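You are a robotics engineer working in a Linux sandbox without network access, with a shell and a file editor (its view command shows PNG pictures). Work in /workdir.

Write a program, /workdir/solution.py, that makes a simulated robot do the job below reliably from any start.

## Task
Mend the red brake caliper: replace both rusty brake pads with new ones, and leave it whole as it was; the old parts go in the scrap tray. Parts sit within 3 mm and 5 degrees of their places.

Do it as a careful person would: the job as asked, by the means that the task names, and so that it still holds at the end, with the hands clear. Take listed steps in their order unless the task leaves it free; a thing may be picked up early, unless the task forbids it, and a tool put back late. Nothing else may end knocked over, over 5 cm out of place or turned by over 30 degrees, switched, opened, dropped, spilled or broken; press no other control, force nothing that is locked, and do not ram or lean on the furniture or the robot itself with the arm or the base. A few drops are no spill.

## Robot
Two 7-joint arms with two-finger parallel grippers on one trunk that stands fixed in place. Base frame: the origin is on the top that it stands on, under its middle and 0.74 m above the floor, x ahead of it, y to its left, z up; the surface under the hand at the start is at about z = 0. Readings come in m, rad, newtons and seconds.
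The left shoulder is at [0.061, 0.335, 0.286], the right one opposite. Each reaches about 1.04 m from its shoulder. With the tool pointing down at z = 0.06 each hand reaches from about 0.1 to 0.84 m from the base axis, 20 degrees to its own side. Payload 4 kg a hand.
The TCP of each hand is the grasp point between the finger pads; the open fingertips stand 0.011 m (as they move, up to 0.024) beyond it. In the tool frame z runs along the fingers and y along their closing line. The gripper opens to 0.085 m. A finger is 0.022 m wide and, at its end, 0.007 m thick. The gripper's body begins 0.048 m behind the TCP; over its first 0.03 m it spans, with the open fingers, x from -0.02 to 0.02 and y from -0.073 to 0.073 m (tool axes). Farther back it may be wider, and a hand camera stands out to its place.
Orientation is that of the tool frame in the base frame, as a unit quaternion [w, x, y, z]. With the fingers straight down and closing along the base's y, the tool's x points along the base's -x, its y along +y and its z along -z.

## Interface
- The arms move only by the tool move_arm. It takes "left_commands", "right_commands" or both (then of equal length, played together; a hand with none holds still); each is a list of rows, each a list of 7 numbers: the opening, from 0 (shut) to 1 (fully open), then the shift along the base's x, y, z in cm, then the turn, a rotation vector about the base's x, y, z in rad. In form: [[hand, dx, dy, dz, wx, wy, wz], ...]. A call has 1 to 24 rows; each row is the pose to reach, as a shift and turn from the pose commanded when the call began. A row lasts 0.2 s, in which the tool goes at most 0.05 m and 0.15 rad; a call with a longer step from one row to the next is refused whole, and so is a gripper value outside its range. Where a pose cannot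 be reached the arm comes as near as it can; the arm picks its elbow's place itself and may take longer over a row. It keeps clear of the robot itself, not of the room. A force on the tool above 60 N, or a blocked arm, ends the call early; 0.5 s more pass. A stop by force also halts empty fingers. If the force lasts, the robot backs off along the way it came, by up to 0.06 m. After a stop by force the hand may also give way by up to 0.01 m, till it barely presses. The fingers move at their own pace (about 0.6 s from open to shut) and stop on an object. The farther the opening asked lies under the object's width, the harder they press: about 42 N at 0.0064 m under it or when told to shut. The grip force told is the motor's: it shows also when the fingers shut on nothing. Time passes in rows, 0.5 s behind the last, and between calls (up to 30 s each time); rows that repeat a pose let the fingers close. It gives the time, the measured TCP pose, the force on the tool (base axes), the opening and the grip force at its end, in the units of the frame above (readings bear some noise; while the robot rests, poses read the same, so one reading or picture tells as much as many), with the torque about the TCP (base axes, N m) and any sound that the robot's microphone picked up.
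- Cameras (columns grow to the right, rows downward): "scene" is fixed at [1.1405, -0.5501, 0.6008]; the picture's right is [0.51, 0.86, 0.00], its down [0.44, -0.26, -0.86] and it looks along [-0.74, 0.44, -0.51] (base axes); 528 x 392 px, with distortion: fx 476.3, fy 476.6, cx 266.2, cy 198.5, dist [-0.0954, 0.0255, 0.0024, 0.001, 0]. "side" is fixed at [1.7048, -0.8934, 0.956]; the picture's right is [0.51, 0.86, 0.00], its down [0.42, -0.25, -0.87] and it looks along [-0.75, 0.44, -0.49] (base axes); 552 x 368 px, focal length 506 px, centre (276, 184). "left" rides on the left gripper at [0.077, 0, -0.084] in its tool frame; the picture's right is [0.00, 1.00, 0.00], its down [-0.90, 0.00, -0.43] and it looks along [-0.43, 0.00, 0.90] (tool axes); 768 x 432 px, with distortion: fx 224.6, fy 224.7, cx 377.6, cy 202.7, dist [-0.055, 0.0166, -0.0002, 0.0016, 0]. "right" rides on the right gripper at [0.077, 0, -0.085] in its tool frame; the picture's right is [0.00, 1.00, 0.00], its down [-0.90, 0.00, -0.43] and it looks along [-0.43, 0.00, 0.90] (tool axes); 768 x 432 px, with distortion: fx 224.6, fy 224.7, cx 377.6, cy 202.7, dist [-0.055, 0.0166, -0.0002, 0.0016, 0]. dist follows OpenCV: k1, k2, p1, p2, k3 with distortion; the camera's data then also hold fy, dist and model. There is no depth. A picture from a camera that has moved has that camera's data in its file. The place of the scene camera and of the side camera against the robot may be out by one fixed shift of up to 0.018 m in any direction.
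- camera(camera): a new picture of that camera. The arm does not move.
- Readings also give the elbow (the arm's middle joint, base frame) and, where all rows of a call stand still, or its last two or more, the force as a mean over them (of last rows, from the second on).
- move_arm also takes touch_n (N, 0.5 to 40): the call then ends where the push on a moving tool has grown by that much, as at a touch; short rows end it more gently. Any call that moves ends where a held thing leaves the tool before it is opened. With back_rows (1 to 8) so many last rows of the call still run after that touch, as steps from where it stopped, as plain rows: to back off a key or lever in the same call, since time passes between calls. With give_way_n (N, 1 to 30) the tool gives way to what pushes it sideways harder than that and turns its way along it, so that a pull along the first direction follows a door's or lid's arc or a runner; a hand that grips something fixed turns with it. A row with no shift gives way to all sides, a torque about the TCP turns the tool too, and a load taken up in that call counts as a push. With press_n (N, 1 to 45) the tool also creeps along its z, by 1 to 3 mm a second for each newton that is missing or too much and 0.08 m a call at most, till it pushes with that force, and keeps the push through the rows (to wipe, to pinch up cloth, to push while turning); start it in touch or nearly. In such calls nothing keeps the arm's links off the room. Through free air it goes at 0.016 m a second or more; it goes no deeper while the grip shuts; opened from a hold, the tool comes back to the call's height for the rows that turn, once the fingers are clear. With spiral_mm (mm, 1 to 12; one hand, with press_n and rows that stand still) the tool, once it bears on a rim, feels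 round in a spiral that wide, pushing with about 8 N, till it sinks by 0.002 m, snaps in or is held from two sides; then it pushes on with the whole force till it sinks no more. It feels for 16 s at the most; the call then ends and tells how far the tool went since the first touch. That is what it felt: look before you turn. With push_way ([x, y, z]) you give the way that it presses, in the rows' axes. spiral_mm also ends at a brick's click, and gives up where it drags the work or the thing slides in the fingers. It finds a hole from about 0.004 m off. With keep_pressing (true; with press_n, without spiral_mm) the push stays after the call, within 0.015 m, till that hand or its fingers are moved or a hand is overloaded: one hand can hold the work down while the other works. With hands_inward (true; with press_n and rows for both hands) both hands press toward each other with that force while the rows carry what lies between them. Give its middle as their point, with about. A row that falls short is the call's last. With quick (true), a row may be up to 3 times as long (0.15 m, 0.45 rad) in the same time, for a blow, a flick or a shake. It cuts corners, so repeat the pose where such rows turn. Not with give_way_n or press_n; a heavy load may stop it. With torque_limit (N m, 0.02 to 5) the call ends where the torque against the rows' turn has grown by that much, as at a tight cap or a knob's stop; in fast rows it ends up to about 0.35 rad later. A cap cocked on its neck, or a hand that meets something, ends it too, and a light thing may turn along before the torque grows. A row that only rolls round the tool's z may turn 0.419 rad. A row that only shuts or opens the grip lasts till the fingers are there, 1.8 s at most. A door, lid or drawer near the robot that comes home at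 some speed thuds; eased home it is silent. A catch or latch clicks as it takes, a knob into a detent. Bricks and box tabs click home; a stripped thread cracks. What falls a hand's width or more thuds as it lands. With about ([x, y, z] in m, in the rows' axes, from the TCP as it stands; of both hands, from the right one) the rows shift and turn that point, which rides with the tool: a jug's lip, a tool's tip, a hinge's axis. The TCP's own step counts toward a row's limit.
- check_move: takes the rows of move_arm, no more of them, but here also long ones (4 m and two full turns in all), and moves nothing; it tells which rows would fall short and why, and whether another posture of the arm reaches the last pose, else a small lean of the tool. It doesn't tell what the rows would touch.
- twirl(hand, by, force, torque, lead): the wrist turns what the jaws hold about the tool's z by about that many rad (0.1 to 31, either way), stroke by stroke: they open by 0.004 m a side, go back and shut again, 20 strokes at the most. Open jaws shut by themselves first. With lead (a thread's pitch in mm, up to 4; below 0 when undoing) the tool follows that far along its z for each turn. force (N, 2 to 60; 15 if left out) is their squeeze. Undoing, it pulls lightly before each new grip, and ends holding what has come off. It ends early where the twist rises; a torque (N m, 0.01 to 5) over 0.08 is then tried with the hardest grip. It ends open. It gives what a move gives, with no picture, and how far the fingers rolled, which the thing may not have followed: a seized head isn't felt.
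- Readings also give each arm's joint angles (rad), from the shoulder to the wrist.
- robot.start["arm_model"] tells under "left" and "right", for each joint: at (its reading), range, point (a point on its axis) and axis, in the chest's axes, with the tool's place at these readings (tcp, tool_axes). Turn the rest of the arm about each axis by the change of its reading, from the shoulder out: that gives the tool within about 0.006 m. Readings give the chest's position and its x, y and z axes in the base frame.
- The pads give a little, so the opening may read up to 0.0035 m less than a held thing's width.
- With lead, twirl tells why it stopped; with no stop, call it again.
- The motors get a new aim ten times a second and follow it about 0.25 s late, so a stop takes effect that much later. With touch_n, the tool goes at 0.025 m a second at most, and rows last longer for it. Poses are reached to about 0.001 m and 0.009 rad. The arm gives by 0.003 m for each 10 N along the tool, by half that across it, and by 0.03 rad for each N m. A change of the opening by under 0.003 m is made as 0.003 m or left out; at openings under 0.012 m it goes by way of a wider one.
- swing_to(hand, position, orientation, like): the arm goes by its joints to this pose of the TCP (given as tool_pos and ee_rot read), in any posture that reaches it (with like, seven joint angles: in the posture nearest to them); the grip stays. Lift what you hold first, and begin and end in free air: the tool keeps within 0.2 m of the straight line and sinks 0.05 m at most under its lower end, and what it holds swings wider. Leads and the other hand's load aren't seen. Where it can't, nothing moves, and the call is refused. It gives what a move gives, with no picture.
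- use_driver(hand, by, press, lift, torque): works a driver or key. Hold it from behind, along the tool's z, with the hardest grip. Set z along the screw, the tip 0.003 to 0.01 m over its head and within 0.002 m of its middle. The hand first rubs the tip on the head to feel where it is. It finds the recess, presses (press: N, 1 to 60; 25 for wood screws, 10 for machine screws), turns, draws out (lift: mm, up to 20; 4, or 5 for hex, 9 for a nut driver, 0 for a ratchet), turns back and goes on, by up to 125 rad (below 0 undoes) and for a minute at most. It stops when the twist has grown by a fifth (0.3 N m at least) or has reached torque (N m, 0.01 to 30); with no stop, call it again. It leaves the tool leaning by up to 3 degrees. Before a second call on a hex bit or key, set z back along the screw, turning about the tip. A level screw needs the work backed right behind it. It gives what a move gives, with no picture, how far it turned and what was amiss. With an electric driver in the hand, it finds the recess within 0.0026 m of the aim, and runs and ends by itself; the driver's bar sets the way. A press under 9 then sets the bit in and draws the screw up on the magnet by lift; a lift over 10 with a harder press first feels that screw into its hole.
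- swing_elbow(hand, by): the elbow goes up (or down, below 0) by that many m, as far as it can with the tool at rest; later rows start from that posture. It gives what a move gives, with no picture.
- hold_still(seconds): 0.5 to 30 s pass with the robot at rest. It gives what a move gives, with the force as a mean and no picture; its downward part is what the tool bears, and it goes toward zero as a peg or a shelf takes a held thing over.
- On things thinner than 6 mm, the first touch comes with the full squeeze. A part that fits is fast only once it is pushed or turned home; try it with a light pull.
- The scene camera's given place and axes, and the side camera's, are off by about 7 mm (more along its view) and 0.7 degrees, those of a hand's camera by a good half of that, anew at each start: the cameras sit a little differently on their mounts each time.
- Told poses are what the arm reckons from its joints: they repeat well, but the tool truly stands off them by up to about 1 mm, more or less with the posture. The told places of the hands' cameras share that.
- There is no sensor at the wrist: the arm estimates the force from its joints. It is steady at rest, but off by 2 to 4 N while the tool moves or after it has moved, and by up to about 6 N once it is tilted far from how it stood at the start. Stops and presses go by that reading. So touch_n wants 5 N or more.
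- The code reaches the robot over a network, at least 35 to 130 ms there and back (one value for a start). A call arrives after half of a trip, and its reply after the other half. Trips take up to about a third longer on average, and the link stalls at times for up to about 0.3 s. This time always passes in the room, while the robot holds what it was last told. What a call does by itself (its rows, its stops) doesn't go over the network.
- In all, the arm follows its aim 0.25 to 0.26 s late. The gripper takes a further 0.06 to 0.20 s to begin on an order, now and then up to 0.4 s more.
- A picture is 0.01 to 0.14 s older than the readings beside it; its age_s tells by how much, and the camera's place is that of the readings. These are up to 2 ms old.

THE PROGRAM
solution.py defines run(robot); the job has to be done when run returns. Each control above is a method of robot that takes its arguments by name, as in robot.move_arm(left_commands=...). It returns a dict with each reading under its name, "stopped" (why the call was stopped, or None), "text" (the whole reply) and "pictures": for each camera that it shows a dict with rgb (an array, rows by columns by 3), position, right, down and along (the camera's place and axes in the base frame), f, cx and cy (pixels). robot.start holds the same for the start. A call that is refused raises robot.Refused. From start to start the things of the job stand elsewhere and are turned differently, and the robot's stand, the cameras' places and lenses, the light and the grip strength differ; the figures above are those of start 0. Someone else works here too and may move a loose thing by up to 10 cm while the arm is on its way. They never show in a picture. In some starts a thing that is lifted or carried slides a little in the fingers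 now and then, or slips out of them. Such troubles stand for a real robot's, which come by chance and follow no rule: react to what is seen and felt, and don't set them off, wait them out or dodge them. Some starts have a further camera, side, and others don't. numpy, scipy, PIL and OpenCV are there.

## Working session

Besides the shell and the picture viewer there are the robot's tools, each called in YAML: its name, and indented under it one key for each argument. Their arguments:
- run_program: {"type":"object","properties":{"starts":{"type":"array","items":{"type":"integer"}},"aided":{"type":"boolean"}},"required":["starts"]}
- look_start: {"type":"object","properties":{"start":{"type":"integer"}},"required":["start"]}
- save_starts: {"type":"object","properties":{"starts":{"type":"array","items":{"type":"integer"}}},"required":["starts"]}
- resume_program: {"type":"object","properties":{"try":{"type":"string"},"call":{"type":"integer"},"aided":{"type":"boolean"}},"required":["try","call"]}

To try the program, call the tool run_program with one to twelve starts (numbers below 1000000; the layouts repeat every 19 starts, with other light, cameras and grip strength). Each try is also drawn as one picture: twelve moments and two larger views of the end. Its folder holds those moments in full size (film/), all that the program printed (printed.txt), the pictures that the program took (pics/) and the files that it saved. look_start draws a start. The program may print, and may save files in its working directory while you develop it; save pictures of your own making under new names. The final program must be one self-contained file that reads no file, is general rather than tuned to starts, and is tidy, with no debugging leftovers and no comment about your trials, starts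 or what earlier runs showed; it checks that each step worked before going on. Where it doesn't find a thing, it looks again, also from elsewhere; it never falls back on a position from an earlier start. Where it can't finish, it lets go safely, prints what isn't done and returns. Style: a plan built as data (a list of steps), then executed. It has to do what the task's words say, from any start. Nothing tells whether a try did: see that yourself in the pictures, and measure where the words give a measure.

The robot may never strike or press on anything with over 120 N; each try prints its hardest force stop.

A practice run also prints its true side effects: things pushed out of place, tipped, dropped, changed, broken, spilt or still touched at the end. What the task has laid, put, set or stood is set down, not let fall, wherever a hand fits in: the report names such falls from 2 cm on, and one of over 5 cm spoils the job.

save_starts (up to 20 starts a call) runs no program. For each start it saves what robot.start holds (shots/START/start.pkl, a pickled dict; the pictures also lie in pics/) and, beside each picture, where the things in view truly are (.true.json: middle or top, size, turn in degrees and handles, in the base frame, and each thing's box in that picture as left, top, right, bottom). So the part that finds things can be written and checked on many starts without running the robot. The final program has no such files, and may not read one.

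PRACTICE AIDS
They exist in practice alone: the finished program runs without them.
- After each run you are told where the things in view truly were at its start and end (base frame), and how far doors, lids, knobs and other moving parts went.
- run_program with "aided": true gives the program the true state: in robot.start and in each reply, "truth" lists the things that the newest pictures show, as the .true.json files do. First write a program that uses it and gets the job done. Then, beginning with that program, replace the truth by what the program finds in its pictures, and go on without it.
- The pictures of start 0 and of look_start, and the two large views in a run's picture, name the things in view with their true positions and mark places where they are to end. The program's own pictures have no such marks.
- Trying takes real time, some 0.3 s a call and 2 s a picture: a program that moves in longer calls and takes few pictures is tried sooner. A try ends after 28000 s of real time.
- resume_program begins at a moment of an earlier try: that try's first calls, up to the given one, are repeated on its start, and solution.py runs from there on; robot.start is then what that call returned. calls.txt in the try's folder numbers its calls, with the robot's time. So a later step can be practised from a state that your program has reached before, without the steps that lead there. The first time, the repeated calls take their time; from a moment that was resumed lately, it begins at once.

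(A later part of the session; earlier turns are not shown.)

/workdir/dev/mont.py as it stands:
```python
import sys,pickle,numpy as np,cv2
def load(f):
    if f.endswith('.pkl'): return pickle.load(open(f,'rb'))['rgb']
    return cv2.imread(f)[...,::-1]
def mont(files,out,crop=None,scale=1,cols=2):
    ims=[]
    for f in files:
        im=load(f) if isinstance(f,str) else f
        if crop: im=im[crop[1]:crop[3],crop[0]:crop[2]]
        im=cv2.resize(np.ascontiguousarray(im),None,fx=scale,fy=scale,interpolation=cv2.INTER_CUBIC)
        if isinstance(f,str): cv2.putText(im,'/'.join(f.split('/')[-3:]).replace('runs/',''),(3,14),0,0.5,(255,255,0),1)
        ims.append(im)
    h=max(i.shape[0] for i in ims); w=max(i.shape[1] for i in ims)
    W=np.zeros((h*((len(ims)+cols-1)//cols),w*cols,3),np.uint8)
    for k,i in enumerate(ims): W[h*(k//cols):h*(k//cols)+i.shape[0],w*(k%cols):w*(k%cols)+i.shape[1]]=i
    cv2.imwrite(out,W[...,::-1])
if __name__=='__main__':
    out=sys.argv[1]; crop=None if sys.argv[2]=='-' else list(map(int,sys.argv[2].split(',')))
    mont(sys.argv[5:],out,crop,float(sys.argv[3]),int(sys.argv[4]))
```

```bash
cd /workdir && cat dev/hooks.py dev/build.sh dev/lib.py; ls; ls runs; df -h . | tail -1
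```

```text
# ---- dev hooks
import pickle, time, traceback, os
np.set_printoptions(precision=1, suppress=True, linewidth=200)
_LOG = open("log.txt", "w"); _S = dict(calls=0, t=0, truth=[], pics=0, job=None, depth=0)
def log(*a):
    print(f"{_S['calls']:4d} {_S['t']:6.1f} " + "  " * _S['depth'] + " ".join(f"{x:.2f}" if isinstance(x, (float, np.floating)) else str(x) for x in a), file=_LOG, flush=True)
class Spy:
    def __init__(s, robot, start): s.r, s.start, s.Refused = robot, start, robot.Refused
    def __getattr__(s, name):
        if name.startswith('__'): raise AttributeError(name)
        def call(**k):
            try: r = getattr(s.r, name)(**k)
            except s.Refused as e: log("REFUSED", name, str(e)[:200]); raise
            _S['calls'] += 1; _S['t'] = r.get('time_s', _S['t'])
            if name == 'camera':
                t = r.get('truth') or []; _S['truth'] = t['things'] if isinstance(t, dict) else t; _S['pics'] += 1
            side = 'left' if 'left_commands' in k or k.get('hand') == 'left' else 'right'
            extra = [l[:150] for l in r['text'].split('\n') if 'heard' in l or 'out of reach' in l or 'refus' in l]
            stop = r['stopped'] or ''
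            if (stop or extra) and name != 'camera':
                log("  !", name, 1000 * np.array(r[side + '_tool_pos']), np.array(r[side + '_force']), f"touch {k.get('touch_n')}" if 'asked' in stop else stop[:110], *extra)
            return r
        return call
_NAMES = {'clip': 'pin clip', 'spring': 'cross spring', 'pin': 'pad pin', 'old pad': 'rusty brake pad', 'new pad': 'new brake pad', 'scrap tray': 'scrap tray'}
def terr(p):
    name = [v for k, v in _NAMES.items() if p.name.endswith(k)]
    ts = [t for t in _S['truth'] if name and t['name'] == name[0]]
    if not ts or p.pose is None: return ''
    t = min(ts, key=lambda t: norm(1e3 * np.array(t['centre']) - p.centre))
    return f"err {p.centre - 1e3 * np.array(t['centre'])} true yaw {t['yaw']} tilt {t['tilt']}"
def show(p):
    if p.pose is None: return 'None'
    s = f"{p.centre} ypr {Rotation.from_matrix(p.pose[:3, :3]).as_euler('ZYX', True)}"
    if getattr(p, 'seat', None) is not None and norm(p.seat[:3, 3] - p.pose[:3, 3]) < 110: s += f" seat {(inv(p.seat) @ p.pose)[:3, 3]}"
    return s + ' ' + terr(p)
def trace(cls, name, after=None, before=None):
    f = getattr(cls, name)
    def g(self, *a, **k):
        if before: before(self, *a)
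        _S['depth'] += bool(before); t0 = time.process_time()
        try: r = f(self, *a, **k)
        except (Mishap, GiveUp) as e:
            if not getattr(e, 'logged', 0): log("MISHAP in", name, e); e.logged = 1
            raise
        finally: _S['depth'] -= bool(before)
        if after: after(self, r, *a)
        if time.process_time() - t0 > 8 and not before: log("slow", name, time.process_time() - t0)
        return r
    setattr(cls, name, g)
def state(job):
    w = job.worker
    return dict(poses={t.name: (t.pose, getattr(t, 'seat', None)) for t in job.bench.things}, lens=w.lens, wood=w.wood, side=w.hand.side, aim=w.hand.aim,
                opening=w.hand.opening, held=w.held and w.held.name, grip=w.grip and tuple(w.grip), calls=_S['calls'], pose=w.hand.pose, width=w.hand.width, angles=w.hand.angles,
                maps=[np.packbits(job.bench.wood), np.packbits(job.bench.free)])
def restore(job, d):
    for t in job.bench.things: t.pose, t.seat = d['poses'][t.name]
    b = job.bench; b.wood, b.free = (np.unpackbits(m).reshape(b.free.shape) > 0 for m in d['maps']); b.learn([])
    hand = [h for h in job.hands if h.side == d['side']][0]; w = job.worker = Worker(hand, b, job.mast)
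    w.lens, w.wood, hand.aim, hand.opening, w.held, w.grip = d['lens'], d['wood'], d['aim'], d['opening'], job.parts.get(d['held']), d['grip'] and Grip(*d['grip'])
    hand.pose, hand.width, hand.angles = d['pose'], d['width'], d['angles']
def _picture(self):
    p = self.robot.camera(camera=self.side)["pictures"][self.side]
    if _S['job'] and _S['job'].worker:
        os.makedirs('v', exist_ok=True)
        pickle.dump(dict(p, state=state(_S['job']), truth=_S['truth']), open(f"v/{_S['calls']:04d}.pkl", 'wb'))
    return p
Hand.picture = _picture
_best_fit, _search = best_fit, search
def best_fit(thing, *a, **k):
    r = _best_fit(thing, *a, **k); log("  fit", thing.name, r, show(thing)); return r
def search(thing, *a, **k):
    r = _search(thing, *a, **k); log("  search", thing.name, *r, show(thing)); return r
def _step(job, step):
    log("=====", step.words, 'cpu', time.process_time(), 'pics', _S['pics']); pickle.dump(state(job), open(f"step{[s.words for s in PLAN].index(step.words)}.pkl", 'wb'))
def _choice(w, r, part, *a):
    if not r: return log("choose: none")
    tool = r[1] @ r[0].pose
    log("choose grip", r[0].pose[:3, 3], r[0].pose[:3, 2] * 10, 'w', r[0].width, 'cost', r[0].cost, 'goal', r[1][:3, 3], 'tool z', tool[:3, 2] * 10, 'q', w.hand.posture(tool))
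trace(Job, 'perform', before=_step)
trace(Job, 'calibrate', lambda j, r, *a: log("calibrate", r, show(j.caliper), gap(np.eye(4), j.worker.lens) * [1, 1, 1, 57, 57, 57]))
trace(Job, 'measure', lambda j, r, p, v: log("measure", p.name, r, show(p)))
trace(Job, 'recover', before=lambda j: log("recover"))
trace(Job, 'find', before=lambda j, p: log("find", p.name))
trace(Worker, 'choose', _choice)
trace(Worker, 'check_hold', lambda w, r: log("hold", w.held.name, show(w.held), 'grip', w.grip.pose[:3, 3], 'w', w.hand.width))
trace(Worker, 'grasp', lambda w, r, p, g: log("grasped", p.name, w.hand.pose[:3, 3], 'w', w.hand.width, 'q', w.hand.angles))
trace(Worker, 'release', before=lambda w: log("release", w.held.name, show(w.held).split(' err')[0], w.hand.force))
trace(Worker, 'twist', lambda w, r, ax, d, *a: log("twist", d, '->', r, w.hand.force))
trace(Worker, 'shove', lambda w, r, ax, d: log("shove", d, (inv(ax) @ w.hand.pose)[:3, 3], w.hand.force))
trace(Worker, 'go'); trace(Worker, 'viewpoints'); trace(Job, 'spot')
_init, _survey, _run = Job.__init__, Job.survey, run
def _new_init(self, robot): _init(self, robot); _S['job'] = self
Job.__init__ = _new_init
def run(robot):
    global PLAN
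    start = robot.start
    if 'arm_model' not in start:
        d = pickle.load(open(f"/workdir/{RESUME[0]}/step{RESUME[1]}.pkl", 'rb')); start = pickle.load(open(f"/workdir/{RESUME[0]}/start.pkl", 'rb'))
        _S['calls'] = d['calls']; Job.survey = lambda job: restore(job, d); done = PLAN[:RESUME[1]]
        _perform = Job.perform; Job.perform = lambda job, step: None if step in done and not _S.get('on') else (_S.update(on=1), _perform(job, step))
    pickle.dump({k: v for k, v in start.items()}, open('start.pkl', 'wb'))
    if UNTIL is not None: PLAN = PLAN[:UNTIL]
    try: _run(Spy(robot, start))
    except Exception: log(traceback.format_exc()); print(traceback.format_exc()[-900:])
    log("end cpu", time.process_time(), 'pics', _S['pics'])
#!/bin/bash
# usage: build.sh final | build.sh dev [UNTIL] [try step]
cd /workdir; cat src/*.py > solution.py
if [ "$1" != final ]; then cat dev/hooks.py >> solution.py; echo "UNTIL = ${2:-None}; RESUME = ('$3', ${4:-0})" >> solution.py; fi
[ -n "$3" ] && python3 -c "import pickle;print('call',pickle.load(open('$3/step$4.pkl','rb'))['calls'])"
python3 -m py_compile solution.py
import pickle,glob,json,time,sys,os
for _f in sorted(glob.glob('/workdir/src/*.py')): exec(compile(open(_f).read(),_f,'exec'))
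np.set_printoptions(precision=2,suppress=True,linewidth=170)
exec(open('/workdir/dev/mont.py').read().split('if __name__')[0])
class H_: pass
def V(f,lens=None,wood=None):
    p=pickle.load(open(f,'rb')); h=H_(); h.pose=frame(p['tR'],1e3*np.array(p['tp'])); h.width=p['width']*1e3
    v=View(p,h); v.truth=p['truth']['things'] if isinstance(p['truth'],dict) else p['truth']; v.tool=h.pose; v.name=f
    if lens is not None: v.pose=v.pose@lens
    v.white=v.wood() if wood is None else wood; v.tones=v.tones-v.white
    return v
def true_caliper(s):
    s%=19
    return shift(530,135)@turn('z',180) if s in (6,8,9,12,16,18) else shift(165,-70)@turn('z',-90) if s in (1,15) else shift(470,-135)
def seated(C,new=False):
    P=lambda:pad_shape('blue',15) if new else pad_shape('rust',8)
    return [Thing('pad',P(),C@shift(-26,0,40)),Thing('pad',P(),C@shift(26,0,40)@turn('z',180)),Thing('spring',spring_shape(),C@shift(z=84)),
      Thing('pin',pin_shape(),C@shift(2,-27.5,96)),Thing('pin',pin_shape(),C@shift(2,27.5,96)),Thing('clip',clip_shape(),C@shift(-41,0,106))]
def draw(v,things,others=(),crop=None,scale=2,around=None,half=60):
    if around is not None:
        u=np.clip(v.project(around)[0],half,v.size-half).astype(int); crop=(u[0]-half,u[1]-half,u[0]+half,u[1]+half)
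    crop=crop or (0,0,*v.size)
    im=cv2.resize(np.clip(v.rgb[crop[1]:crop[3],crop[0]:crop[2]],0,255).astype(np.uint8),None,fx=scale,fy=scale,interpolation=cv2.INTER_CUBIC)
    for t in things:
        for u in v.outline(t,[o for o in [*things,*others] if o is not t])[1]: cv2.circle(im,tuple(np.round(((u-crop[:2]+0.5)*scale-0.5)*4).astype(int).tolist()),2,(0,255,0),-1,shift=2)
    return im
def err(A,B): return gap(B,A)*[1,1,1,57.3,57.3,57.3]
__pycache__
dev
pics
runs
shots
solution.py
src
start0
002_start0
003_start0
004_start0
005_start0
006_start0
007_start0
008_start0
009_start0
009_start2
010_start2
010_start3
010_start4
011_start0
011_start2
011_start3
012_start2
013_start2
014_start10
014_start11
014_start3
014_start4
014_start5
014_start7
015_start0
016_start0
017_start0
018_start0
019_start1
019_start10
019_start12
019_start15
019_start2
019_start3
019_start4
019_start5
019_start6
019_start7
019_start8
019_start9
020_start0
021_start0
022_start0
/dev/vda        252G  2.3G   79G   3% /
```

```bash
cd /workdir && dev/build.sh dev
```

```text
(no output)
```

run_program:
  starts: [0]
  aided: true

```text
start 0: the program ran to its end; ended at 1348 s after 752 calls; force stops 0; side effects: none; picture: runs/023_start0/film.png
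truly, at the start (base frame, m): new brake pad middle [0.198, -0.155, 0.036], turned 0.0 degrees; new brake pad middle [0.262, -0.155, 0.036], turned 0.0 degrees; cross spring middle [0.47, -0.135, 0.095], turned 0.0 degrees; pad pin middle [0.472, -0.162, 0.096], turned -92.0 degrees; pad pin middle [0.472, -0.108, 0.096], turned -92.0 degrees; pin clip middle [0.429, -0.135, 0.106], turned 0.0 degrees; rusty brake pad middle [0.448, -0.135, 0.072], turned 0.0 degrees; rusty brake pad middle [0.492, -0.135, 0.072], turned 180.0 degrees; scrap top [0.729, -0.093, 0.004], turned -26.0 degrees; leaflet middle [0.569, 0.152, 0.133], turned -4.0 degrees; scrap tray middle [0.729, -0.093, 0.015], turned -26.0 degrees
truly, at the end (base frame, m): new brake pad middle [0.489, -0.134, 0.072], turned 180.0 degrees; new brake pad middle [0.451, -0.135, 0.072], turned 0.0 degrees; cross spring middle [0.47, -0.135, 0.095], turned 0.0 degrees; pad pin middle [0.473, -0.162, 0.096], turned -91.0 degrees; pad pin middle [0.472, -0.108, 0.096], turned 88.0 degrees; pin clip middle [0.429, -0.135, 0.106], turned 0.0 degrees; rusty brake pad middle [0.765, -0.125, 0.008], turned -21.0 degrees; rusty brake pad middle [0.709, -0.082, 0.008], turned -17.0 degrees; scrap top [0.729, -0.093, 0.004], turned -26.0 degrees; leaflet middle [0.569, 0.152, 0.133], turned -4.0 degrees; scrap tray middle [0.729, -0.093, 0.015], turned -26.0 degrees
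solution.py:1279: UserWarning: Gimbal lock detected. Setting third angle to zero since it is not possible to uniquely determine all angles.
  best_fit(part, views, others, [part.pose], 2 * FLAT)
solution.py:1575: UserWarning: Gimbal lock detected. Setting third angle to zero since it is not possible to uniquely determine all angles.
  if after: after(self, r, *a)
solution.py:1305: UserWarning: Gimbal lock detected. Setting third angle to zero since it is not possible to uniquely determine all angles.
  search(part, views, others, [planned], np.eye(3), 6 * FLAT, self.bench.is_free)
solution.py:1306: UserWarning: Gimbal lock detected. Setting third angle to zero since it is not possible to uniquely determine all angles.
  if best_fit(part, views, others, [planned, part.pose], 3 * FLAT) < 0.4 or not part.is_at(planned, 8, 10):
Both pads are replaced and the caliper is whole again.
```

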